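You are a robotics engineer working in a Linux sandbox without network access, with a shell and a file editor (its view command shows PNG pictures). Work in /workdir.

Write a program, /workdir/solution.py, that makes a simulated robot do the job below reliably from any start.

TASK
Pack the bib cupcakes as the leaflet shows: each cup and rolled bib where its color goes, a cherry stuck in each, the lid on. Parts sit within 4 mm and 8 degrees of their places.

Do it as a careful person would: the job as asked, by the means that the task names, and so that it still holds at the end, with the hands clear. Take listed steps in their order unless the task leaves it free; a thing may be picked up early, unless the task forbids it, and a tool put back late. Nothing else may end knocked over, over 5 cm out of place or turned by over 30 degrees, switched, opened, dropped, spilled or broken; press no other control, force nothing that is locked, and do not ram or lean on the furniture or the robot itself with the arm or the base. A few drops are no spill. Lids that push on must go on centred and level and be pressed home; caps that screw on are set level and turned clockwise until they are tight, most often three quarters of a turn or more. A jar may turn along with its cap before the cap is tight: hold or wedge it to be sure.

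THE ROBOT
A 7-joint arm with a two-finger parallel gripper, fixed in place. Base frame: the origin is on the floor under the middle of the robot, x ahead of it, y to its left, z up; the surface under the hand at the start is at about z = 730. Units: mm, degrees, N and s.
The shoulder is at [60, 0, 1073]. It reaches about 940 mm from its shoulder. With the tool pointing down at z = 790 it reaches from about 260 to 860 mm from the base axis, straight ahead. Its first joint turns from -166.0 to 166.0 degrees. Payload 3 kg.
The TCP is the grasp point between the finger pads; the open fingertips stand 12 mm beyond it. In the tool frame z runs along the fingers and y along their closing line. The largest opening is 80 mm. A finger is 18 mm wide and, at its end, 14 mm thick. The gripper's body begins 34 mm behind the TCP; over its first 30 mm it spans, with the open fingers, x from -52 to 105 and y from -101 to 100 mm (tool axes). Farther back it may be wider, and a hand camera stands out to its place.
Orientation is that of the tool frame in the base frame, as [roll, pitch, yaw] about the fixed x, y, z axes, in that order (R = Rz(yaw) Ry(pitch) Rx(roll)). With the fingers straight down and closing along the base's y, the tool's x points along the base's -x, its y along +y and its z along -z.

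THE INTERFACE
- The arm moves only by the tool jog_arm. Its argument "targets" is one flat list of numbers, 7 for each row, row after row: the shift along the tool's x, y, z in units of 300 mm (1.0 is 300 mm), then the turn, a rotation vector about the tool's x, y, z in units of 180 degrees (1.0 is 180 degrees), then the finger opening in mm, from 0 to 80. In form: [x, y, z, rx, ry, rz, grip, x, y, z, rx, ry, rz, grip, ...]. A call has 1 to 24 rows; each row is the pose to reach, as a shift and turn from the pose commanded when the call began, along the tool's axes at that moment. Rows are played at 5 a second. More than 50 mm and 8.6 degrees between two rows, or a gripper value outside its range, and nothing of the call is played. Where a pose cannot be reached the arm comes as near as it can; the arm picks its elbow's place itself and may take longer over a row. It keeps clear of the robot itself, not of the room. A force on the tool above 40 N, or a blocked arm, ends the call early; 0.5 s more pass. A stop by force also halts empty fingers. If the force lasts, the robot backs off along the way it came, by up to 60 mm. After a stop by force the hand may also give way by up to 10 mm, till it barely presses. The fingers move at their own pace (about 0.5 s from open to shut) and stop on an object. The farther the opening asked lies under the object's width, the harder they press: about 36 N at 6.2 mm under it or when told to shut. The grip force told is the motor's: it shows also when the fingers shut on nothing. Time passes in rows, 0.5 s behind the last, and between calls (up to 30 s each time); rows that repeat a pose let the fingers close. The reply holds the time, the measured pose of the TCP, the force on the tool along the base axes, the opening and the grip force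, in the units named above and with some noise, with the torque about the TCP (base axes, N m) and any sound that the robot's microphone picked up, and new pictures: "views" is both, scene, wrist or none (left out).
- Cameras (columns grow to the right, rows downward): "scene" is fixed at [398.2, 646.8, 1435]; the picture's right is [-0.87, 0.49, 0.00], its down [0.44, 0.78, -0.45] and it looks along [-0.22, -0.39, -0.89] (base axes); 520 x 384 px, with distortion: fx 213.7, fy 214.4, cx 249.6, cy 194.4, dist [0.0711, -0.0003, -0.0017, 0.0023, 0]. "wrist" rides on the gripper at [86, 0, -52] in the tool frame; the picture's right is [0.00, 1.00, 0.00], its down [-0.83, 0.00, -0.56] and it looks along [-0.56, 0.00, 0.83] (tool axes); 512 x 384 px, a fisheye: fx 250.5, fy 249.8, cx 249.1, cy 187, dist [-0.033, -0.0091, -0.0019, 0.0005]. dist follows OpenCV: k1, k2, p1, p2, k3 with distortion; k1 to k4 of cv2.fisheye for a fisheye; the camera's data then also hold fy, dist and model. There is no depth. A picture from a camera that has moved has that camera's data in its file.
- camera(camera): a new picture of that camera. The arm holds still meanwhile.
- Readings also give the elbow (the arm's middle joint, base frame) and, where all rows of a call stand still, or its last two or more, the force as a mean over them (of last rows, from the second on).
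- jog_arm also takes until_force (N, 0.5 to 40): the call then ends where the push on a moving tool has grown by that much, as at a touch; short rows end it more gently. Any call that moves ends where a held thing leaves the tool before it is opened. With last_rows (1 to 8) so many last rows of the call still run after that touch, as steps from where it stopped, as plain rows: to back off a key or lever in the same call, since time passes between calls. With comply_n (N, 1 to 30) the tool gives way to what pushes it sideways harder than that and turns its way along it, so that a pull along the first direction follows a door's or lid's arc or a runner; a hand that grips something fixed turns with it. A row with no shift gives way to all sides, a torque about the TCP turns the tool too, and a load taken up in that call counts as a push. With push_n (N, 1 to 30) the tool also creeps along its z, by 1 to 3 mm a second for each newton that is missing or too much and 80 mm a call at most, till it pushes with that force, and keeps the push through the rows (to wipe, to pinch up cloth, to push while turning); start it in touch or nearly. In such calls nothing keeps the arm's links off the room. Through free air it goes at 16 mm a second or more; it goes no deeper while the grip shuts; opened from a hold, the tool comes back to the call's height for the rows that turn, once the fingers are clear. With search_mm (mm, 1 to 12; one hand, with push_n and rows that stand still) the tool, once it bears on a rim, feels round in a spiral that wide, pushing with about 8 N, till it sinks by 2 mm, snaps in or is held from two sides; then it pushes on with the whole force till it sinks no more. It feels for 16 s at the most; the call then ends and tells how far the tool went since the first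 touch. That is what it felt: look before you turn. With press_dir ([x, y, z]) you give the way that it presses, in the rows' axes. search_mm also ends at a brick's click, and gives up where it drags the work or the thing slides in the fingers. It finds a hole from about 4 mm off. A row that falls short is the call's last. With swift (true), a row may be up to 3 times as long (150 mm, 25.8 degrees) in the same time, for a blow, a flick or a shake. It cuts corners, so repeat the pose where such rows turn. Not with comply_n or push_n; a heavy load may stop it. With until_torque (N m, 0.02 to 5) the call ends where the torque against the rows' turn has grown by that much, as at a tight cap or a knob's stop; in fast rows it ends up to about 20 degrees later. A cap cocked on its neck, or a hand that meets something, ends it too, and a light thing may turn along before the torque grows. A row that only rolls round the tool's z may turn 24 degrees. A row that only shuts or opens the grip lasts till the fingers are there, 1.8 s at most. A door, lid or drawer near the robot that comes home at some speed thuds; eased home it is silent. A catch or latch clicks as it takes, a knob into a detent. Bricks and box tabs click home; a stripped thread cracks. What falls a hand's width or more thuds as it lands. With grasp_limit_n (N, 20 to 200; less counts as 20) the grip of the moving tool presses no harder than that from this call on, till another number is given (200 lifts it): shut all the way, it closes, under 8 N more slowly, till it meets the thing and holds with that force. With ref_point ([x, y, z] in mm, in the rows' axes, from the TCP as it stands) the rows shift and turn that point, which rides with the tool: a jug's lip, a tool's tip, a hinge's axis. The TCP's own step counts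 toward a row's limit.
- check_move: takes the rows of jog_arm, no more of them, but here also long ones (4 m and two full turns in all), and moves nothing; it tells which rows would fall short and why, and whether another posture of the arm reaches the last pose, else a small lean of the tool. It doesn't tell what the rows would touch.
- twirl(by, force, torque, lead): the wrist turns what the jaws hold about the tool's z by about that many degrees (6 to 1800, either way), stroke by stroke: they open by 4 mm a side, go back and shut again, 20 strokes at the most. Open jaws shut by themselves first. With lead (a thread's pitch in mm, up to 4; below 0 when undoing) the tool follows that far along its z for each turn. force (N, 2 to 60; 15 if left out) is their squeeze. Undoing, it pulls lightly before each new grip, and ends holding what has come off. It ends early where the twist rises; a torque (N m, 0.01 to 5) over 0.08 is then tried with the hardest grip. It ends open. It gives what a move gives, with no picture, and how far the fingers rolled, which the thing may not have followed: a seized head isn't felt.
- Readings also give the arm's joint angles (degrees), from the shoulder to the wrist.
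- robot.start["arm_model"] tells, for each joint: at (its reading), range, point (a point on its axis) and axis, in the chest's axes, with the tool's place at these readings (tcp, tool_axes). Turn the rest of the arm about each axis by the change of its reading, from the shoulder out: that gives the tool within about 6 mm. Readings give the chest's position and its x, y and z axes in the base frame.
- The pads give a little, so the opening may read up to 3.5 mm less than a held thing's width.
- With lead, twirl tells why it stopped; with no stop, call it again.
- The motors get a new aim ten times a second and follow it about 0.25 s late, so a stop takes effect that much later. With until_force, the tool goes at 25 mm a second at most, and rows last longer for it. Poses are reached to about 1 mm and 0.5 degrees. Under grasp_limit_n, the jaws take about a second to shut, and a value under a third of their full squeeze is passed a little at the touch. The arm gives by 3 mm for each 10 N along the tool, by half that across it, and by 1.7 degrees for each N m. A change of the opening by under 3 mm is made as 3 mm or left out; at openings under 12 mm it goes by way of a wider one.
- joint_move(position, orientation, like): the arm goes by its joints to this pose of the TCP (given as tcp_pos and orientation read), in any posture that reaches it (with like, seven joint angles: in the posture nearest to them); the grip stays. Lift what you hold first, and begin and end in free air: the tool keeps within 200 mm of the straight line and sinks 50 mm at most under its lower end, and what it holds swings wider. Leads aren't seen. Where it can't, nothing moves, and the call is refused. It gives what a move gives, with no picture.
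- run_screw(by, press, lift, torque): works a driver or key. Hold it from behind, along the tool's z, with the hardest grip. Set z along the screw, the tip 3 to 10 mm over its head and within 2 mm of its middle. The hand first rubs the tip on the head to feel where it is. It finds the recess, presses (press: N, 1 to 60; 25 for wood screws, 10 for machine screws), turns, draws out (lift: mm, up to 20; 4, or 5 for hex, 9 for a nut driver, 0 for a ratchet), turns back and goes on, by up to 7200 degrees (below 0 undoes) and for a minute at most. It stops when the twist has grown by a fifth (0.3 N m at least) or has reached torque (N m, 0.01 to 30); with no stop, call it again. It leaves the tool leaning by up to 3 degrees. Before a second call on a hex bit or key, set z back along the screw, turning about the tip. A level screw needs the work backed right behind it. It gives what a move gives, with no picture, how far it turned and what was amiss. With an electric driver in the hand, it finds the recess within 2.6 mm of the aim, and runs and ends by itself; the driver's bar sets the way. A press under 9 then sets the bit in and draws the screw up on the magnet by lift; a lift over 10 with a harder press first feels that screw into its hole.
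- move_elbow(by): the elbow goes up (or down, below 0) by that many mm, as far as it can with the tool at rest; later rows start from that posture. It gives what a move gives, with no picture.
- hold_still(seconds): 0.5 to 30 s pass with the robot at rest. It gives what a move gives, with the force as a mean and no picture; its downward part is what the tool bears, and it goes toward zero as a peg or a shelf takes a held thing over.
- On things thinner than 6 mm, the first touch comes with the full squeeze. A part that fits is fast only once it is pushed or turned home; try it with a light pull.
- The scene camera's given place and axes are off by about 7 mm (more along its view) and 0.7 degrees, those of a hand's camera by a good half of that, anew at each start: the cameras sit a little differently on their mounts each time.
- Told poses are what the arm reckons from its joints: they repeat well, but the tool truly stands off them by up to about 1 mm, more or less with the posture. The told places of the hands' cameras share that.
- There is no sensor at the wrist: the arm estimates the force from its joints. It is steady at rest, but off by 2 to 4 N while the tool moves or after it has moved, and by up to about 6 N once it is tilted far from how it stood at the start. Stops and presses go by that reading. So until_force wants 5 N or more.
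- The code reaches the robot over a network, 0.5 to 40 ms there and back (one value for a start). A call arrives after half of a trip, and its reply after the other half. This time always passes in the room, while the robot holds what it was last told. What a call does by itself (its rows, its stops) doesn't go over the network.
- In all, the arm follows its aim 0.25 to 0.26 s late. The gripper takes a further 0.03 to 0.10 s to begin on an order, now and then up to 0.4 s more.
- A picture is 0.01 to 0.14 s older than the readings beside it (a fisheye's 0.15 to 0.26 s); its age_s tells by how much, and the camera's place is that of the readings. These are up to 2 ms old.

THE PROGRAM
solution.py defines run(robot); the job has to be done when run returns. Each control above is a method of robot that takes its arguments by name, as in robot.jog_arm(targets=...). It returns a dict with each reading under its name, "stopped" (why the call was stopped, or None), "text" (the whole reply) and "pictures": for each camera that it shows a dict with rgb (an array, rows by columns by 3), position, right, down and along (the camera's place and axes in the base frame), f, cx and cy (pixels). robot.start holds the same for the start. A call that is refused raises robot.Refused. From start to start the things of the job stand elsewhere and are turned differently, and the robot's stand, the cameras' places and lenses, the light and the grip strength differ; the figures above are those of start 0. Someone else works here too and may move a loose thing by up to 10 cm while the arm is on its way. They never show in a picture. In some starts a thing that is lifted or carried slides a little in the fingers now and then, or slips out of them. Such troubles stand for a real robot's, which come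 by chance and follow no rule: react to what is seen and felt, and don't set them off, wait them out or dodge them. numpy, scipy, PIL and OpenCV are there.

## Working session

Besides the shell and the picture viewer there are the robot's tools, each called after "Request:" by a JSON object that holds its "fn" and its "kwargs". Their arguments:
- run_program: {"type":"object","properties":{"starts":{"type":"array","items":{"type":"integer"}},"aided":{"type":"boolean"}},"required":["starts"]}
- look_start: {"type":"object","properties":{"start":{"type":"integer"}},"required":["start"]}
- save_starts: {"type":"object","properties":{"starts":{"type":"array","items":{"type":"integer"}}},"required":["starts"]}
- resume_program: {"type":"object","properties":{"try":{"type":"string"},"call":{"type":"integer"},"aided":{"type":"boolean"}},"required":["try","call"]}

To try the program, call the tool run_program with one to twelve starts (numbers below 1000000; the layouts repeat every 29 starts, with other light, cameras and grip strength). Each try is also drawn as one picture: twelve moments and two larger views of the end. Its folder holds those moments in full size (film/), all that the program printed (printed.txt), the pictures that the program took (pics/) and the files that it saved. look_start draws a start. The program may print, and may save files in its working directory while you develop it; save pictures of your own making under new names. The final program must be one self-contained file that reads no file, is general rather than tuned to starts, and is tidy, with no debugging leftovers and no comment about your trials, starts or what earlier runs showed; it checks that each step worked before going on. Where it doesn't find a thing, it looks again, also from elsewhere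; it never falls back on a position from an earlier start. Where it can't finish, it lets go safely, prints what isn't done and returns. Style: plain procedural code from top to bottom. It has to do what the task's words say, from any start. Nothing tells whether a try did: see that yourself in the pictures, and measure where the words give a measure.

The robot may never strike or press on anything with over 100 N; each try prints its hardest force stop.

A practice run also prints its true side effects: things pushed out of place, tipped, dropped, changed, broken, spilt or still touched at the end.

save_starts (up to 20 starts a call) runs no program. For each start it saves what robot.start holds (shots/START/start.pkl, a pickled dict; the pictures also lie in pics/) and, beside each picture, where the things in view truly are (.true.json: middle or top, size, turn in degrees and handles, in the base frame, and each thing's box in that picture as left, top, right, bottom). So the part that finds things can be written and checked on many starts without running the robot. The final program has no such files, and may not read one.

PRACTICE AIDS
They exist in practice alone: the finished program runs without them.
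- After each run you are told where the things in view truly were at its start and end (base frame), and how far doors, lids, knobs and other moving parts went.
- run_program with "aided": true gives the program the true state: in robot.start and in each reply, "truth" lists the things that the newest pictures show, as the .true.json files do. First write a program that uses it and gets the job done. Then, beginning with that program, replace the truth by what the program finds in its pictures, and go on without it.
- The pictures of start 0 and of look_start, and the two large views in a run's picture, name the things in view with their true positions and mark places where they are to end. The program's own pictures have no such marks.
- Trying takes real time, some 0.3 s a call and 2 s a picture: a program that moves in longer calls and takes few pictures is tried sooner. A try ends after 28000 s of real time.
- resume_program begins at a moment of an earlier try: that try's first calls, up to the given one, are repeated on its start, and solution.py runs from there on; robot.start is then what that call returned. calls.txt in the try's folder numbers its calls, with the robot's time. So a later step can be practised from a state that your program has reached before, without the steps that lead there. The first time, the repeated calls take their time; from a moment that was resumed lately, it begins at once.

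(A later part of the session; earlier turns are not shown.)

View /workdir/dev/a.png

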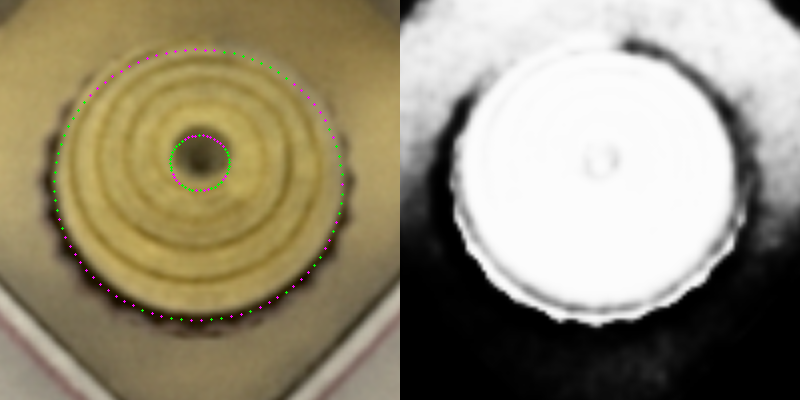

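```bash
cd /workdir; wc -l src/*.py; cat dev/mk.sh; cat src/a_head.py src/b_move.py
```

```text
  152 src/a_head.py
  243 src/b_move.py
  368 src/c_see.py
  394 src/d_find.py
  499 src/e_job.py
 1656 total
#!/bin/bash
# mk.sh [clean | resume RUN CALL]: build solution.py from src (with the dev hook unless "clean")
cd /workdir; if [ "$1" = clean ]; then cat src/*.py > solution.py; else cat src/*.py dev/hook.py > solution.py; fi
if [ "$1" = resume ]; then python - "$2" "$3" <<'P'
import sys,pickle,base64,zlib
L=pickle.load(open('/workdir/runs/%s/log.pkl'%sys.argv[1],'rb')); old=L[int(sys.argv[2])]['S']
start={k:L[0][k] for k in ('arm_model','chest position','orientation','joint angles','tcp_pos','gripper_width','grasp_force')}
s=open('solution.py').read().replace('RESUME = None','RESUME = %r'%base64.b64encode(zlib.compress(pickle.dumps((old,start)))).decode()); open('solution.py','w').write(s)
P
fi
python -m pyflakes solution.py 2>/dev/null | head; python -c "import ast;ast.parse(open('/workdir/solution.py').read())"; wc -l solution.py
"""Pack the bib cupcakes: insert, four cups, four rolled bibs, four cherries, lid.

Units are mm, degrees and N. A tool pose is [x, y, z, heading, tilt, roll]. A thing is a dict with its
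kind, its colour, its place p and its axes R. The place is the middle of its foot (of the ball, for a cherry).
"""
import collections
import functools
import itertools
import time

import cv2
import numpy as np
from scipy.spatial.transform import Rotation

# The leaflet's plan, seen from the heart on the box: place in the box (x right, y back), cup, bib.
PLAN = [((-40.5, -40.5), "brown", "green"), ((40.5, -40.5), "white", "blue"),
        ((-40.5, 40.5), "white", "pink"), ((40.5, 40.5), "brown", "yellow")]
TASKS = [("insert", None, (0, 0))] + [("cup", cup, place) for place, cup, _ in PLAN] \
    + [("bib", bib, place) for place, _, bib in PLAN] + [("cherry", "red", place) for place, _, _ in PLAN] \
    + [("lid", None, (0, 0))]

TABLE = 730.0
TRAY_FLOOR = TABLE + 5
BOX_FLOOR = 4.0         # heights above the foot of the box
BOX_SHOULDER = 22.0
BOX_TOP = 36.0
PLATE = 20.0            # top of the insert's plate above its foot
BALL = 8.8              # radius of a cherry
STICK = 34.3            # from the middle of the ball to the tip of the stick
TIPS = 12.3             # from the TCP to the ends of the fingers
HOLDERS = [(x, 135.5) for x in (-87, -29, 29, 87)]      # the cherries' blocks on the tray
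ROUND = ("cup", "bib", "cherry")
MIDDLE = {"insert": 24, "lid": 48, "cup": 19, "bib": 28, "cherry": 0}       # above the thing's place

UP = np.array([0.0, 0.0, 1.0])
FLIP = np.diag([-1.0, 1.0, -1.0])

S = {}                  # what the program knows at the moment


class Trouble(Exception):
    """A step did not work out."""


# ---------------------------------------------------------------- geometry

def turn(vector):
    return Rotation.from_rotvec(vector, degrees=True).as_matrix()


def rz(angle):
    c, s = np.cos(np.radians(angle)), np.sin(np.radians(angle))
    return np.array([[c, -s, 0], [s, c, 0], [0, 0, 1]])


def way(angle):
    return rz(angle)[:, 0]


def bearing(v):
    return np.degrees(np.arctan2(v[1], v[0]))


def wrap(angle, period=360):
    return (angle + period / 2) % period - period / 2


def size(v):
    return np.linalg.norm(v, axis=-1)


def unit(v):
    return v / (size(v)[..., None] + 1e-12)


def between(a, b):
    return np.degrees(np.arccos(np.clip(unit(a) @ unit(b), -1, 1)))


def align(a, b):
    """The shortest turn that takes direction a to direction b."""
    axis = np.cross(a, b)
    return turn(between(a, b) * (unit(axis) if size(axis) > 1e-9 else way(bearing(a) + 90)))


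def grid(*values):
    return np.array(list(itertools.product(*values)), float)


def make(kind, p, R=np.eye(3), colour=None):
    return {"kind": kind, "colour": colour, "p": np.array(p, float), "R": np.array(R, float)}


def world(thing, points):
    return np.asarray(points, float) @ thing["R"].T + thing["p"]


def local(thing, points):
    return (np.asarray(points, float) - thing["p"]) @ thing["R"]


def middle_of(thing):
    return world(thing, UP * MIDDLE.get(thing["kind"], 0))


def lean(thing):
    return between(thing["R"][:, 2], UP)


def yaw(thing):
    return bearing(thing["R"][:, 0])


def name(thing):
    return " ".join(filter(None, [thing["colour"] if thing["kind"] in ("cup", "bib") else None, thing["kind"]]))


def axes(pose):
    """The tool's axes. The camera trails the heading; a positive tilt points the fingers along it."""
    return rz(pose[3]) @ turn([pose[5], -pose[4], 0]) @ FLIP


def pose_of(p, R, near=None):
    """The pose of a tool frame, with the heading wound to where the last joint has room."""
    near = bearing(p) + 45 if near is None else near
    q = Rotation.from_matrix(R @ FLIP).as_quat()
    heading = near + wrap(2 * np.degrees(np.arctan2(q[2], q[3])) - near)
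    swing = Rotation.from_matrix(rz(-heading) @ R @ FLIP).as_rotvec(degrees=True)
    return np.r_[p, heading, -swing[1], swing[0]]


def aimed(p, heading, tilt=0.0, roll=0.0):
    return pose_of(p, axes([0, 0, 0, heading, tilt, roll]))


def shifted(pose, by):
    return pose + np.r_[by, 0, 0, 0]


def tool_at(pose):
    return make("tool", pose[:3], axes(pose))


def inside(frame, thing):
    """A copy of a thing in the frame of another."""
    return dict(thing, p=local(frame, thing["p"]), R=frame["R"].T @ thing["R"])


def outside(frame, thing):
    """A copy in the base frame of a thing that is given in the frame of another."""
    return dict(thing, p=world(frame, thing["p"]), R=frame["R"] @ thing["R"])


# ---------------------------------------------------------------- the arm and the room it needs

# Least room to the joints' limits, least bend of the elbow and of the wrist: from easy postures to tight ones.
EASE = [(5, 34, 14), (4, 31, 4), (3, 28, -20)]


def arm(joints):
    """Place, axes and Jacobian of the tool at these joint angles."""
    model = S["arm"]
    R, shift, lines, points = np.eye(3), np.zeros(3), [], []
    for axis, cross, point, angle in zip(model["axis"], model["cross"], model["point"],
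                                         np.radians(joints - model["at"])):
        lines.append(R @ axis)
        points.append(R @ point + shift)
        r = np.eye(3) + np.sin(angle) * cross + (1 - np.cos(angle)) * cross @ cross
        shift, R = shift + R @ (point - r @ point), R @ r
    p, lines = R @ model["tcp"] + shift, np.array(lines)
    return p, R @ model["tool"], np.vstack([np.cross(lines, p - np.array(points)).T, 200 * lines.T])


def posture(joints):
    low, high = S["arm"]["range"].T
    return np.array([np.minimum(joints - low, high - joints).min(), joints[3], joints[5]])


def follow(joints, poses, ease):
    """The joint angles after following the poses; None if the arm gets tighter on the way than ease allows."""
    least = np.minimum(ease, posture(joints) - 3)
    for pose in poses:
        goal = axes(pose)
        for _ in range(6):
            p, R, J = arm(joints)
            miss = np.r_[pose[:3] - p, 200 * Rotation.from_matrix(goal @ R.T).as_rotvec()]
            if size(miss) < 1:
                break
            joints = joints + np.degrees(J.T @ np.linalg.solve(J @ J.T + 25 * np.eye(6), miss))
        if size(miss) >= 1 or (posture(joints) < least).any():
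            return None
    return joints if (posture(joints) >= ease).all() else None


@functools.lru_cache
def hand_points(opening):
    """Points on the hand in the tool frame, a margin round each, and which of them are on the fingers."""
    body = [grid([-20, 0, 20], range(-100, 101, 10), [-34]), grid([-30, 30], range(-100, 101, 25), [-64, -100]),
            grid([-52, -36], [-21, 0, 21], [-37, -75])]
    body += [grid([x], [-18, 0, 18], [z]) for x, z in ((100, -42), (110, -56), (115, -72), (86, -48), (72, -55), (45, -62))]
    fingers = []
    for z, inner, outer in (TIPS, 0, 14.2), (8, 0, 14.2), (3, 0, 14.2), (-6, 0, 15), (-20, 4, 26), (-30, 8, 34):
        y = opening / 2 + np.linspace(inner, outer, 4)
        fingers.append(grid([-9, -3, 3, 9], np.r_[y, -y], [z]))
    body, fingers = np.vstack(body), np.vstack(fingers)
    margin = np.r_[np.zeros(len(fingers)), np.full(len(body), 3), 60, 65, 80]
    return np.vstack([fingers, body, grid([0], [0], [-120, -170, -220])]), margin, margin == 0


def frame_of(half_x, half_y, thick, height):
    return [((s * (half_x - thick / 2), 0, height / 2), (thick / 2, half_y, height / 2)) for s in (-1, 1)] + \
           [((0, s * (half_y - thick / 2), height / 2), (half_x, thick / 2, height / 2)) for s in (-1, 1)]


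# The solids of each kind: middle and half sizes of a block, or middle, radius and half height of a cylinder.
SOLIDS = {
    "box": frame_of(84.5, 84.5, 6.1, BOX_SHOULDER) + frame_of(81, 81, 2.6, BOX_TOP),
    "insert": [((0, 0, 10), (77.2, 77.2, 10)), ((0, 0, 34), (12, 1, 14))],
    "lid": [((0, 0, 39), (84.5, 84.5, 39)), ((0, 0, 87), (8, 8, 9)), ((0, 0, 82), (33, 7, 4)),
            ((0, 0, 82), (7, 33, 4))],
    "cup": [((0, 0, 28.5), (27.5, 9.5)), ((0, 0, 9.5), (24.5, 9.5))],
    "bib": [((0, 0, 23), (24, 23)), ((0, 0, 48.5), (20, 3)), ((0, 0, 53.5), (13, 2.2))],
    "cherry": [((0, 0, 0), (BALL, BALL)), ((0, 0, -STICK / 2), (2, STICK / 2))],
    "tray": [((x, y, 12), (11, 11, 7)) for x, y in HOLDERS] + frame_of(130, 185, 5, 13),
    "leaflet": [((0, 155, -40), (213, 160, 43))],
}


def distance(thing, points):
    """Distance of each point from a thing; below 0 inside it."""
    points, nearest = local(thing, points), np.inf
    for middle, half in SOLIDS[thing["kind"]]:
        d = points - middle
        if len(half) == 2:
            d = np.stack([size(d[..., :2]), d[..., 2]], -1)
        d = abs(d) - half
        nearest = np.minimum(nearest, size(np.maximum(d, 0)) + np.minimum(d.max(-1), 0))
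    return nearest


@functools.lru_cache
def corners(kind):
    """Points spread over the outside of a kind of thing, in its own frame."""
    points = []
    for middle, half in SOLIDS[kind]:
        if len(half) == 2:
            points += [middle + way(a) * half[0] + UP * z for a in range(0, 360, 30) for z in (-half[1], half[1])]
        else:
            points += list(middle + grid(*(np.linspace(-1, 1, 2 + int(h / 10)) for h in half[:2]), [-1, 1]) * half)
    return np.array(points)


def shell(thing):
    return world(thing, corners(thing["kind"]))


def clearance(poses, opening, skip=None, load=None):
    """The least room, up to 30 mm, that the hand has at these poses, with a load given in the tool frame."""
    points, margin, fingers = hand_points(opening)
    if load is not None:
        extra = shell(load)
        points, margin, fingers = np.vstack([points, extra]), np.pad(margin, (0, len(extra))), np.pad(fingers, (0, len(extra)))
    points = np.vstack([points @ axes(pose).T + pose[:3] for pose in poses])
    margin, fingers = np.tile(margin, len(poses)), np.tile(fingers, len(poses))
    room = min(30, (points[:, 2] - margin - TRAY_FLOOR)[~fingers].min())
    for thing in S["things"]:
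        low, high = shell(thing).min(0), shell(thing).max(0)
        near = (abs(points - (low + high) / 2) - (high - low) / 2).max(1) < room + margin + 1
        if thing is not skip and near.any():
            room = min(room, (distance(thing, points[near]) - margin[near]).min())
    return room


def steps(start, stops, length=45.0):
    """Rows of poses from the start through the stops."""
    rows = []
    for stop in stops:
        d = stop - start
        count = int(np.ceil(max(size(d[:3]) / length, (abs(d[3]) + size(d[4:])) / 8, 1e-3)))
        rows += [start + d * (i + 1) / count for i in range(count)]
        start = stop
    return rows


def route(start, joints, goal, opening, load, ease, then=()):
    """Stops of a free way to the goal, and the joint angles at the end of the poses that follow it; or None."""
    need = min(12, clearance([start], opening, load=load) - 1, clearance([goal], opening, load=load) - 1)
    for rise in 0, 40, 110:
        top = max(start[2], goal[2]) + rise
        up, over = (np.r_[pose[:2], top, pose[3:]] for pose in (start, goal))
        middle = (up + over) / 2 * [1, 1, 1, 1, 0, 0]
        reach = np.clip(min(size(up[:2]), size(over[:2])), 480, 620)
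        near = [np.r_[unit(pose[:2]) * reach, pose[2:4], 0, 0] for pose in (up, over)]
        for stops in [up, over, goal], [up, middle, over, goal], [up, *near, over, goal]:
            end = follow(joints, steps(start, stops + list(then)), ease)
            if end is not None and clearance(steps(start, stops, 20), opening, load=load) >= need:
                return stops, end
    return None


def from_easy(poses, ease):
    """The joint angles after following the poses from an easy posture; None if they are out of reach."""
    home = aimed(way(bearing(poses[0])) * 560 + UP * 950, poses[0][3])
    joints = np.array([bearing(home), 5, 0, 125, 0, 45, bearing(home) - home[3]], float)
    return follow(joints, steps(home, poses, 90), ease)


def within_reach(poses, ease):
    return from_easy(poses, ease) is not None


# ---------------------------------------------------------------- moving

def note(reply):
    """Take over the readings of a reply."""
    R = Rotation.from_euler("xyz", reply["orientation"], degrees=True).as_matrix()
    S["joints"] = np.array(reply["joint angles"], float)
    near = S["pose"][3] if "pose" in S else S["joints"][0] + S["joints"][2] - S["joints"][6]
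    S["pose"] = pose_of(np.array(reply["tcp_pos"], float), R, near)
    S["width"], S["squeeze"] = reply["gripper_width"], reply["grasp_force"]
    return reply


def play(stops, length=45.0, **options):
    """Move through the stops. Returns why the arm stopped early, or None."""
    rows = steps(S["pose"], stops, length)
    while rows:
        part, rows = rows[:23], rows[23:]
        p, R, targets = S["pose"][:3], axes(S["pose"]), []
        for pose in part + part[-1:]:
            twist = Rotation.from_matrix(R.T @ axes(pose)).as_rotvec() / np.pi
            targets += [*(R.T @ (pose[:3] - p) / 300), *twist, S["opening"]]
        reply = S["robot"].jog_arm(targets=[float(t) for t in targets], **options)
        S["pose"] = part[-1] if not reply["stopped"] else min(part, key=lambda r: size(r[:3] - reply["tcp_pos"]))
        if note(reply)["stopped"]:
            return reply["stopped"]
    return None


def set_grip(opening, **options):
    S["opening"] = float(opening)
    note(S["robot"].jog_arm(targets=[0, 0, 0, 0, 0, 0, S["opening"]] * 3, **options))


def move(stops):
    """Move through free air."""
    why = play(stops, 45 if S["load"] is None else 30)
    if why:
        raise Trouble("the arm stopped: %s" % why)


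def feel_to(goal, short=2.5):
    """Move slowly to a pose until something is in the way. Returns whether the hand came within a distance of it.

    The felt force wavers, so a stop counts only if a second go gets no farther.
    """
    left, last = size(goal[:3] - S["pose"][:3]), np.inf
    while left > short and last - left > 2.5:
        play([goal], max(2, left / 21), until_force=6)
        left, last = size(goal[:3] - S["pose"][:3]), left
    return left <= short


def square_up():
    """High over the table, bring the arm back into its plane, from which it drifts as the hand turns."""
    pose = S["pose"]
    if abs(S["joints"][2]) > 15 and S["load"] is None and pose[2] > TABLE + 190:
        joints = from_easy([pose], EASE[1])
        if joints is not None:
            orientation = Rotation.from_matrix(axes(pose)).as_euler("xyz", degrees=True)
            note(S["robot"].joint_move(position=pose[:3].tolist(), orientation=orientation.tolist(), like=joints.tolist()))


def travel(goals, then=()):
    """Go to the first of the goals to which there is a free way, and from which the given poses can follow."""
    span = S["opening"] if S["load"] is None else S["width"]
    for ease in EASE:
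        for goal in goals:
            if clearance([goal], span, load=S["load"]) > 2 and within_reach([goal, *then], ease):
                found = route(S["pose"], S["joints"], goal, span, S["load"], ease, then)
                if found:
                    move(found[0])
                    return True
    return False


def begin(robot):
    model, chest = robot.start["arm_model"], np.array(robot.start["chest position"])
    S.clear()
    S.update(robot=robot, things=[], load=None, opening=80.0, lens=np.zeros(6), calibrated=False, front=False,
             lost=None)
    S["arm"] = {"at": np.array(model["at"]), "range": np.array(model["range"]), "axis": np.array(model["axis"]),
                "cross": [np.cross(np.eye(3), axis) for axis in model["axis"]],
                "point": model["point"] + chest, "tcp": model["tcp"] + chest, "tool": np.array(model["tool_axes"]).T}
    note(robot.start)
```

```bash
cd /workdir; cat src/c_see.py
```

```text
# ---------------------------------------------------------------- pictures

# Colours against the white table, as log(red / green) and log(blue / green): the pale and the strong end of each,
# the spread round that line, and the range of log brightness.
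COLOURS = {
    "white": ((0.0, 0.0), (0.035, -0.07), 0.03, (-2.4, 1)), "slate": ((-0.035, 0.09), (-0.055, 0.125), 0.027, (-2, 0)),
    "blue": ((-0.15, 0.2), (-0.27, 0.33), 0.04, (-2, 0)), "green": ((-0.22, -0.09), (-0.35, -0.15), 0.05, (-2, 0)),
    "mint": ((-0.09, -0.03), (-0.14, -0.05), 0.03, (-2, 0)), "yellow": ((0.1, -0.46), (0.22, -0.85), 0.05, (-2, 0.2)),
    "pink": ((0.22, 0.05), (0.48, 0.03), 0.05, (-1.6, 0.2)), "red": ((0.75, 0.15), (1.3, 0.25), 0.13, (-2.5, 0)),
    "brown": ((0.13, -0.03), (0.42, -0.29), 0.055, (-4, -1.3)), "wood": ((0.13, -0.19), (0.2, -0.34), 0.04, (-1.9, 0.2)),
}


def lens_of(view):
    """Place and axes of the camera, with the measured error of its mount."""
    return view["p"] + view["R"] @ S["lens"][:3], view["R"] @ turn(S["lens"][3:])


def bend(view, angle):
    k = view["dist"]
    return angle * (1 + k[0] * angle ** 2 + k[1] * angle ** 4 + k[2] * angle ** 6 + k[3] * angle ** 8)


def project(view, points):
    p, R = lens_of(view)
    q = (points - p) @ R
    out = size(q[..., :2]) + 1e-9
    return view["c"] + view["f"] * q[..., :2] * (bend(view, np.minimum(np.arctan2(out, q[..., 2]), 1.5)) / out)[..., None]


def ray(view, pixel):
    q = (np.asarray(pixel, float) - view["c"]) / view["f"]
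    angles = np.linspace(0, 1.5, 600)
    angle = np.interp(size(q), bend(view, angles), angles)
    return lens_of(view)[1] @ np.r_[unit(q) * np.sin(angle), np.cos(angle)]


def sample(image, pixels):
    """Values of an image at these places; 0 outside of it."""
    flat = pixels.reshape(-1, 2).astype(np.float32)
    padded = np.zeros((-(-max(len(flat), 1) // 512) * 512, 2), np.float32)
    padded[:len(flat)] = flat
    values = cv2.remap(image, padded.reshape(-1, 512, 2), None, cv2.INTER_LINEAR)
    return values.reshape(-1, *image.shape[2:])[:len(flat)].reshape(pixels.shape[:-1] + image.shape[2:])


def open_part(view):
    """The part of the picture that the hand does not cover."""
    height, width = view["rgb"].shape[:2]
    mask = np.zeros((height, width), np.uint8)
    cv2.circle(mask, (width // 2, height // 2), width // 2 - 6, 1, -1)
    mask[[0, 1, -2, -1]] = 0
    y = np.linspace(-110, 110, 23)
    body = project(view, world(view["tool"], np.c_[0 * y + 23, y, 0 * y - 33]))
    cv2.fillPoly(mask, [np.vstack([body, [[body[-1, 0], 999], [body[0, 0], 999]]]).round().astype(np.int32)], 0)
    pad = 1.0 if S["calibrated"] else 6.0
    outline = [(TIPS, 0, 14.2), (-6, 0, 15), (-20, 2, 28), (-36, 2, 40)]
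    for side in -1, 1:
        for pair in zip(outline, outline[1:]):
            points = np.vstack([grid([-9 - pad, 9 + pad], side * (view["width"] / 2 + np.array([inner - pad, outer + pad])),
                                     [z + pad]) for z, inner, outer in pair])
            hull = cv2.convexHull(project(view, world(view["tool"], points)).round().astype(np.int32))
            cv2.fillConvexPoly(mask, hull, 0)
    return mask.astype(np.float32)


def view_of(picture):
    view = {"rgb": cv2.GaussianBlur(picture["rgb"].astype(np.float32), (0, 0), 0.7),
            "p": np.array(picture["position"]), "R": np.array([picture[k] for k in ("right", "down", "along")]).T,
            "f": np.array([picture["f"], picture["fy"]]), "c": np.array([picture["cx"], picture["cy"]]),
            "dist": picture["dist"], "tool": tool_at(S["pose"]), "width": S["width"]}
    view["open"] = open_part(view)
    return view


def cover(view, points, grow=3):
    """Leave the part of the picture that these points span out of account."""
    hull = cv2.convexHull(project(view, points).round().astype(np.int32))
    cv2.fillConvexPoly(view["open"], hull, 0)
    cv2.polylines(view["open"], [hull], True, 0, 2 * grow)


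def look():
    time.sleep(0.4)     # pictures come late: this one is to show the arm at rest
    return view_of(S["robot"].camera(camera="wrist")["pictures"]["wrist"])


def tones(rgb):
    log = np.log(rgb + 6)
    return np.stack([log[..., 0] - log[..., 1], log[..., 2] - log[..., 1], np.log(rgb.mean(-1) + 6)], -1)


def balance(views):
    """Take the bright table as white."""
    pixels = np.vstack([view["rgb"][view["open"] > 0] for view in views])
    bright = pixels[pixels.mean(1) >= np.percentile(pixels.mean(1), 60)]
    unclipped = bright[bright.max(1) <= max(245, np.percentile(bright.max(1), 20))]
    S["white"] = np.r_[np.median(tones(unclipped), 0)[:2], np.median(tones(bright)[:, 2])].astype(np.float32)


def shade(view, colour):
    """How much each pixel looks like a colour, from 0 to 1. "light" is the log brightness, "busy" marks its edges."""
    if "light" not in view:
        tone, odds = tones(cv2.GaussianBlur(view["rgb"], (0, 0), 0.6)) - S["white"], {}
        for key, (pale, strong, spread, (dark, bright)) in COLOURS.items():
            d, span = tone[..., :2] - np.float32(pale), np.float32(strong) - np.float32(pale)
            off = size(d - np.clip(d @ span / (span @ span), 0, 1)[..., None] * span) / spread
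            off = np.hypot(off, (tone[..., 2] - np.clip(tone[..., 2], dark, bright)) / 0.15)
            odds[key] = np.exp(-0.5 * off ** 1.5)
        total = sum(odds.values()) + 0.01
        view.update({key: value / total for key, value in odds.items()}, light=np.log(view["rgb"].mean(-1) + 6))
        view["busy"] = np.minimum(np.hypot(*np.gradient(tone[..., 2])) / 0.04, 1)
        view["rosy"], view["warm"] = view["red"] + view["pink"], np.ascontiguousarray(tone[..., 0])
    return view[colour]


# ---------------------------------------------------------------- fitting the edges of a thing

PROFILES = {"cup": [(20.8, 0), (26.8, 38)],
            "bib": [(18.2, 0.8), (24.1, 41.5), (19.1, 50), (12, 54.2), (5, 55.9)],
            "cherry": [(BALL * np.cos(a), BALL * np.sin(a)) for a in np.radians(np.arange(-85, 90, 10))]}


def line(a, b, outward, colour, count):
    """Edge points from a to b: places, directions along and across the edge, and the colour on the inner side."""
    a, b = np.array(a, float), np.array(b, float)
    points = a + (b - a) * ((np.arange(count) + 0.5) / count)[:, None]
    return points, np.tile(unit(b - a), (count, 1)), np.tile(np.array(outward, float), (count, 1)), colour


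def ring(middle, radius, sign, colour, count):
    across = np.array([way(a) for a in np.arange(count) * 360 / count])
    return middle + radius * across, np.cross(UP, across), sign * across, colour


def four_times(parts):
    return [(*(a @ rz(angle).T for a in part[:3]), part[3]) for angle in range(0, 360, 90) for part in parts]


def silhouette(kind, eye, colour, count):
    points = np.vstack([ring(UP * z, r, 1, colour, 48)[0] for r, z in PROFILES[kind]])
    middle = points.mean(0)
    q = (points - eye) @ align(UP, middle - eye)
    hull = points[cv2.convexHull((100 * q[:, :2] / q[:, 2:]).astype(np.float32), returnPoints=False)[:, 0]]
    hull = np.vstack([hull, hull[:1]])
    run = np.r_[0, np.cumsum(size(np.diff(unit(hull - eye), axis=0)))]
    points = np.stack([np.interp(np.arange(count) * run[-1] / count, run, hull[:, i]) for i in range(3)], -1)
    rays = unit(points - eye)
    along = unit(np.roll(rays, 1, 0) - np.roll(rays, -1, 0))
    across = np.cross(along, rays)
    return points, along, across * np.sign((across * (points - middle)).sum()), colour


def edges(thing, eye):
    """The edges of a thing in its own frame, as seen from a place in that frame."""
    kind = thing["kind"]
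    if kind == "tool":
        return [line((9, s * 48.9, -4), (9, s * 48.9, 8), (0, -s, 0), "light", 12) for s in (-1, 1)] + \
               [line((9, s * 41, 9.1), (9, s * 48, 9.1), (0, 0, -1), "light", 12) for s in (-1, 1)]
    if kind == "insert":
        return four_times([line((-74, -77.2, PLATE), (74, -77.2, PLATE), (0, -1, 0), "yellow", 30),
                           ring(np.array([40.5, 40.5, PLATE]), 26.1, -1, "yellow", 40)])
    if kind == "box":
        return four_times([line((-76, -77.9, BOX_TOP), (76, -77.9, BOX_TOP), (0, 1, 0), "light", 24),
                           line((-79, -81, BOX_TOP), (79, -81, BOX_TOP), (0, -1, 0), "light", 24),
                           line((-82, -84.5, 0), (82, -84.5, 0), (0, -1, -1), "pink", 24)])
    if kind == "tray":
        sides = four_times([line((-9, -11, 0), (9, -11, 0), (0, -1, 0), "wood", 6)])
        return [(points + (x, y, 19), *rest) for x, y in HOLDERS for points, *rest in sides]
    if kind == "lid":
        return four_times([line((s * 5.9, -40, 78), (s * 5.9, -82, 78), (s, 0, 0), "red", 16) for s in (-1, 1)]
                          + [line((s * 5.9, -84, 6), (s * 5.9, -84, 66), (s, 0, 0), "warm", 8) for s in (-1, 1)])
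    parts = [silhouette(kind, eye, thing["colour"], 36 if kind == "cherry" else 90)]
    if kind == "bib" and between(eye - UP * 55.5, UP) < 66:
        parts.append(ring(UP * 55.5, 4.5, -1, "light", 48))
    if thing["colour"] == "white" and between(eye - UP * 38, UP) < 60:
        parts += [ring(UP * 38, 25.3, -1, "light", 60), ring(UP * 38, 27.2, 1, "light", 40)]
    if kind == "cherry":
        side = unit(np.cross(UP, eye))
        parts += [line(s * side * 1.55 - UP * (BALL + 2), s * side * 1.55 - UP * (STICK - 1), s * side, "wood", 12)
                  for s in (-1, 1)]
        out = unit(np.cross(side, eye + UP * STICK))
        tip = 1.6 * out * np.sign(-out[2]) - UP * (STICK - 1.6)
        parts.append(line(tip - 0.4 * side, tip + 0.4 * side, -UP, "wood", 8))
    return parts


def hidden(thing, points, eye, inset):
    """Which points a thing hides from the eye."""
    start, step = local(thing, points), (eye - points) @ thing["R"] + 1e-9
    covered = np.zeros(len(points), bool)
    for middle, half in SOLIDS[thing["kind"]]:
        o, half = start - middle, np.array(half) - inset
        if len(half) == 2:
            a, b, c = (step[:, :2] ** 2).sum(1), (o * step)[:, :2].sum(1), (o[:, :2] ** 2).sum(1) - half[0] ** 2
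            root = np.sqrt(np.maximum(b * b - a * c, 0))
            one = np.c_[(-b - root) / a, (-half[1] - o[:, 2]) / step[:, 2]]
            two = np.c_[(-b + root) / a, (half[1] - o[:, 2]) / step[:, 2]]
        else:
            one, two = (-half - o) / step, (half - o) / step
        covered |= np.maximum(np.minimum(one, two).max(1), 0) < np.minimum(np.maximum(one, two).min(1), 1)
    return covered


def in_sight(view, points, thing):
    eye = lens_of(view)[0]
    seen = sample(view["open"], project(view, points)) > 0.99
    for other in S["things"]:
        itself = other["kind"] == thing["kind"] and size(middle_of(other) - middle_of(thing)) < 35
        if not itself and other["kind"] not in ("lid", "leaflet") and seen.any():
            seen &= ~hidden(other, points + 1.5 * unit(eye - points), eye, 0.0)
    return seen


def find_edges(view, thing, reach):
    """Search across each visible edge point. Gives points, image normals, pixel offsets (nan for none), pixels per mm."""
    eye = lens_of(view)[0]
    parts = edges(thing, local(thing, eye))
    points = world(thing, np.vstack([part[0] for part in parts]))
    along, across = (np.vstack([part[i] for part in parts]) @ thing["R"].T for i in (1, 2))
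    colours = np.concatenate([[part[3]] * len(part[0]) for part in parts])
    own = thing is view["tool"]
    seen = in_sight(view, points, thing) | own
    if thing["kind"] in ("box", "insert"):
        seen &= ~hidden(thing, points, eye, 0.3)
    if thing["kind"] in ("insert", "tray"):
        seen &= (across * unit(eye - points)).sum(1) < 0.1
    if thing["kind"] == "cherry":
        seen &= (colours == "red") | (size(np.cross(thing["p"] - points, unit(eye - points))) > BALL + 0.5)
    points, along, across, colours = points[seen], along[seen], across[seen], colours[seen]
    pixels = project(view, points)
    normal = unit(project(view, points + 0.1 * along) - pixels)[:, ::-1] * [1, -1]
    normal *= np.sign((normal * (project(view, points + 0.1 * across) - pixels)).sum(1))[:, None]
    scale = view["f"][0] / size(points - eye)
    if not len(points):
        return points, normal, scale, scale
    limit = np.maximum(reach * scale, 1.6)
    s = np.arange(-int(2 * limit.max()) - 6, int(2 * limit.max()) + 7) / 2
    where = pixels[:, None] + normal[:, None] * s[:, None]
    free = (sample(view["open"], where) > 0.99) | own
    rgb = sample(view["rgb"], where)
    change = size(np.roll(rgb, 1, 1) - np.roll(rgb, -1, 1))
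    match = np.zeros(change.shape)
    for colour in set(colours):
        value = sample(shade(view, colour), where[colours == colour])
        if colour in ("light", "warm"):
            match[colours == colour] = np.clip(12 * (np.roll(value, 2, 1) - np.roll(value, -2, 1)), 0, 1)
        else:
            match[colours == colour] = np.roll(value, 4, 1) - np.roll(value, -4, 1)
    if thing["kind"] in ROUND and reach < 4.5:
        shaded = (local(thing, points)[:, 2] < 36) & (colours != "wood")
        match = np.maximum(match, 0.4 * (change > 5) * shaded[:, None])
    before, after = np.roll(change, 1, 1), np.roll(change, -1, 1)
    good = (change >= before) & (change >= after) & (change > 3) & (match > 0.3) & (abs(s) <= limit[:, None]) \
        & np.roll(free, 3, 1) & np.roll(free, -3, 1)
    score = good * match * np.sqrt(change) * (1.3 - abs(s) / limit[:, None])
    best = np.arange(len(points)), score.argmax(1)
    offset = s[best[1]] + 0.25 * (before - after)[best] / np.minimum((before + after - 2 * change)[best], -1e-6)
    return points, normal, np.where(score[best] > 0, offset, np.nan), scale


def fit(thing, views, spread, reach=8.0, frame=None, lens=False, pads=False):
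    """Move a thing until its edges match the pictures. Returns the share of the visible edge points that match.

    spread is how far it may be off along and about the axes of the frame, by default level ones through its place.
    With lens, the camera's mount is fitted too; with pads, the open fingers help with that.
    """
    prior = 1 / np.r_[spread, [8, 8, 8, 1, 1, 1] if lens else []] ** 2
    total, share = np.zeros(len(prior)), 0.0
    for near in np.geomspace(reach, 1.2, 7).tolist() + [1.2] * 2:
        rows, misses, weights, matched = [], [], [], []
        pivot, R = (frame["p"], frame["R"]) if frame else (thing["p"], np.eye(3))
        for view, shape in [(v, thing) for v in views] + [(v, v["tool"]) for v in views if pads]:
            points, normal, offset, scale = find_edges(view, shape, near)
            matched += list(abs(offset) < np.maximum(1.0 * scale, 0.8))
            points, normal, offset, scale = (a[np.isfinite(offset)] for a in (points, normal, offset, scale))
            pixels, columns = project(view, points), []
            for step in list(R.T) + [np.cross(axis, points - pivot) * np.pi / 180 for axis in R.T]:
                columns.append(project(view, points + 0.01 * step * (shape is thing)) - pixels)
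            for step in np.eye(6) if lens else []:
                S["lens"] += 0.01 * step
                columns.append(project(view, points) - pixels)
                S["lens"] -= 0.01 * step
            rows.append((np.array(columns) * normal).sum(-1).T * 100)
            misses.append(offset)
            weights.append((1 if shape is thing else 3) / (1 + (offset / np.maximum(0.35 * near * scale, 0.5)) ** 2))
        rows, misses, weights = np.vstack(rows), np.concatenate(misses), np.concatenate(weights)
        if len(misses) < 8:
            return 0.0
        change = np.linalg.solve(rows.T * weights @ rows + np.diag(prior), rows.T * weights @ misses - prior * total)
        total += change
        thing["p"] = pivot + R @ change[:3] + turn(R @ change[3:6]) @ (thing["p"] - pivot)
        thing["R"] = turn(R @ change[3:6]) @ thing["R"]
        if lens:
            S["lens"] += change[6:]
        share = np.sum(matched) / max(len(matched), 20)
    return share


# ---------------------------------------------------------------- searching for things

def probes(thing):
    """Where a thing shows which colour: colour, weight and points, each from the thing's place."""
    kind = thing["kind"]
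    if kind == "leaflet":
        def face(x, up):
            return grid(x, up, [0]) @ thing["R"].T
        return [("rosy", 0.5, face(range(107, 190, 10), [73])), ("rosy", 0.4, face([147], [35, 55, 91, 111])),
                ("rosy", -0.6, face([125, 170], [55, 91])), ("rosy", 0.2, face([-50, 49], [91])),
                ("yellow", 0.5, face([-75, -52, -30], [212])), ("busy", 0.2, face([-160, -140], [55, 73]))]
    if kind == "tray":
        inner, outer = (np.vstack([grid([-x, x], range(-160, 161, 40), [10]), grid(range(-100, 101, 40), [-y, y], [10])])
                        for x, y in ((124, 179), (138, 193)))
        return [("slate", 1, inner), ("slate", -0.7, outer), ("slate", 0.5, grid([-60, 0, 60], [-120, -40, 40, 100], [10])),
                ("wood", 0.6, np.vstack([grid([x - 5, x + 5], [y - 5, y + 5], [15]) for x, y in HOLDERS]))]
    if kind in ("box", "insert", "lid"):
        side = np.linspace(-70, 70, 8)
        parts = {"box": [("pink", 1.2, grid(side, [84], [11])), ("pink", -1.2, grid(side, [104], [11])),
                         ("pink", -1.2, grid([0, 40], [40], [11])), ("busy", 0.6, grid(side, [79.5], [BOX_TOP]))],
                 "insert": [("yellow", 1, np.vstack([grid(side, [72], [PLATE]), grid([0], [25, 50], [PLATE])])),
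                            ("yellow", -1, grid([30, 50], [30, 50], [PLATE])),
                            ("yellow", -0.5, grid(side, [88], [PLATE]))],
                 "lid": [("red", 1, grid([0], range(10, 81, 10), [78])), ("red", 0.3, grid([0], [85], [30, 60])),
                         ("red", -1, grid([-18, 18], [45, 70], [78]))]}[kind]
        return [(colour, weight, np.vstack([points @ rz(a).T for a in range(0, 360, 90)]))
                for colour, weight, points in parts]
    pitch = 4 if kind == "cherry" else 9
    shape = make(kind, [0, 0, 0], thing["R"])
    height = 0 if kind == "cherry" else shell(shape)[:, 2].mean().round()
    flat = grid(pitch * np.arange(-9, 10), pitch * np.arange(-9, 10), [height])
    solid = np.vstack([flat + UP * z for z in ((-12, 0, 12) if pitch == 9 else (0,))])
    gap = distance(shape, flat)
    parts = [(thing["colour"], 1, solid[distance(shape, solid) < -2.5]),
             (thing["colour"], -1, flat[(gap > 0.8 * pitch) & (gap < 1.8 * pitch)])]
    if thing["colour"] == "white":
        parts.append(("busy", 0.5, world(shape, ring(UP * 38, 26.5, 1, None, 16)[0]).round() // 6 * 6 + 3))
    return parts


def search(model, views, extent, yaws=(0,), count=1, apart=30):
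    """The best places for a thing within an extent of its place, at its height, with their scores."""
    pitch = 2.0 if model["kind"] == "cherry" else 3.0
    parts = probes(model)
    own = yaw(model) if model["kind"] in ("box", "insert", "lid", "tray") else 0
    margin = int(max(size(part[2][:, :2]).max() for part in parts) / pitch) + 2
    inner = int(extent / pitch)
    ticks = pitch * np.arange(-inner - margin, inner + margin + 1)
    plane = np.stack([*np.meshgrid(ticks, ticks, indexing="ij"), np.zeros((len(ticks),) * 2)], -1) + model["p"]
    scores = np.zeros((len(yaws), 2 * inner + 1, 2 * inner + 1), np.float32)
    for z in {z for part in parts for z in part[2][:, 2]}:
        pixels = [project(view, plane + UP * z) for view in views]
        weights = [sample(view["open"], q) * (300 / size(plane - view["p"])) ** 3 for view, q in zip(views, pixels)]
        for colour, weight, points in parts:
            if z in points[:, 2]:
                seen = sum(w * sample(shade(view, colour), q) for view, q, w in zip(views, pixels, weights))
                seen = cv2.GaussianBlur((seen / (sum(weights) + 1e-3)).astype(np.float32), (0, 0), 0.8)
                seen *= weight / len(points)
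                for score, angle in zip(scores, yaws):
                    for i, j in (points[points[:, 2] == z] @ rz(own + angle).T / pitch).round().astype(int)[:, :2] + margin:
                        score += seen[i:i + len(score), j:j + len(score)]
    plane, best, found = plane[margin:-margin, margin:-margin], scores.max(0), []
    for _ in range(count):
        i, j = np.unravel_index(best.argmax(), best.shape)
        found.append(dict(model, p=plane[i, j], R=rz(yaws[scores[:, i, j].argmax()]) @ model["R"], score=best[i, j]))
        best[size(plane - plane[i, j]) < apart] = -9
    return found
```

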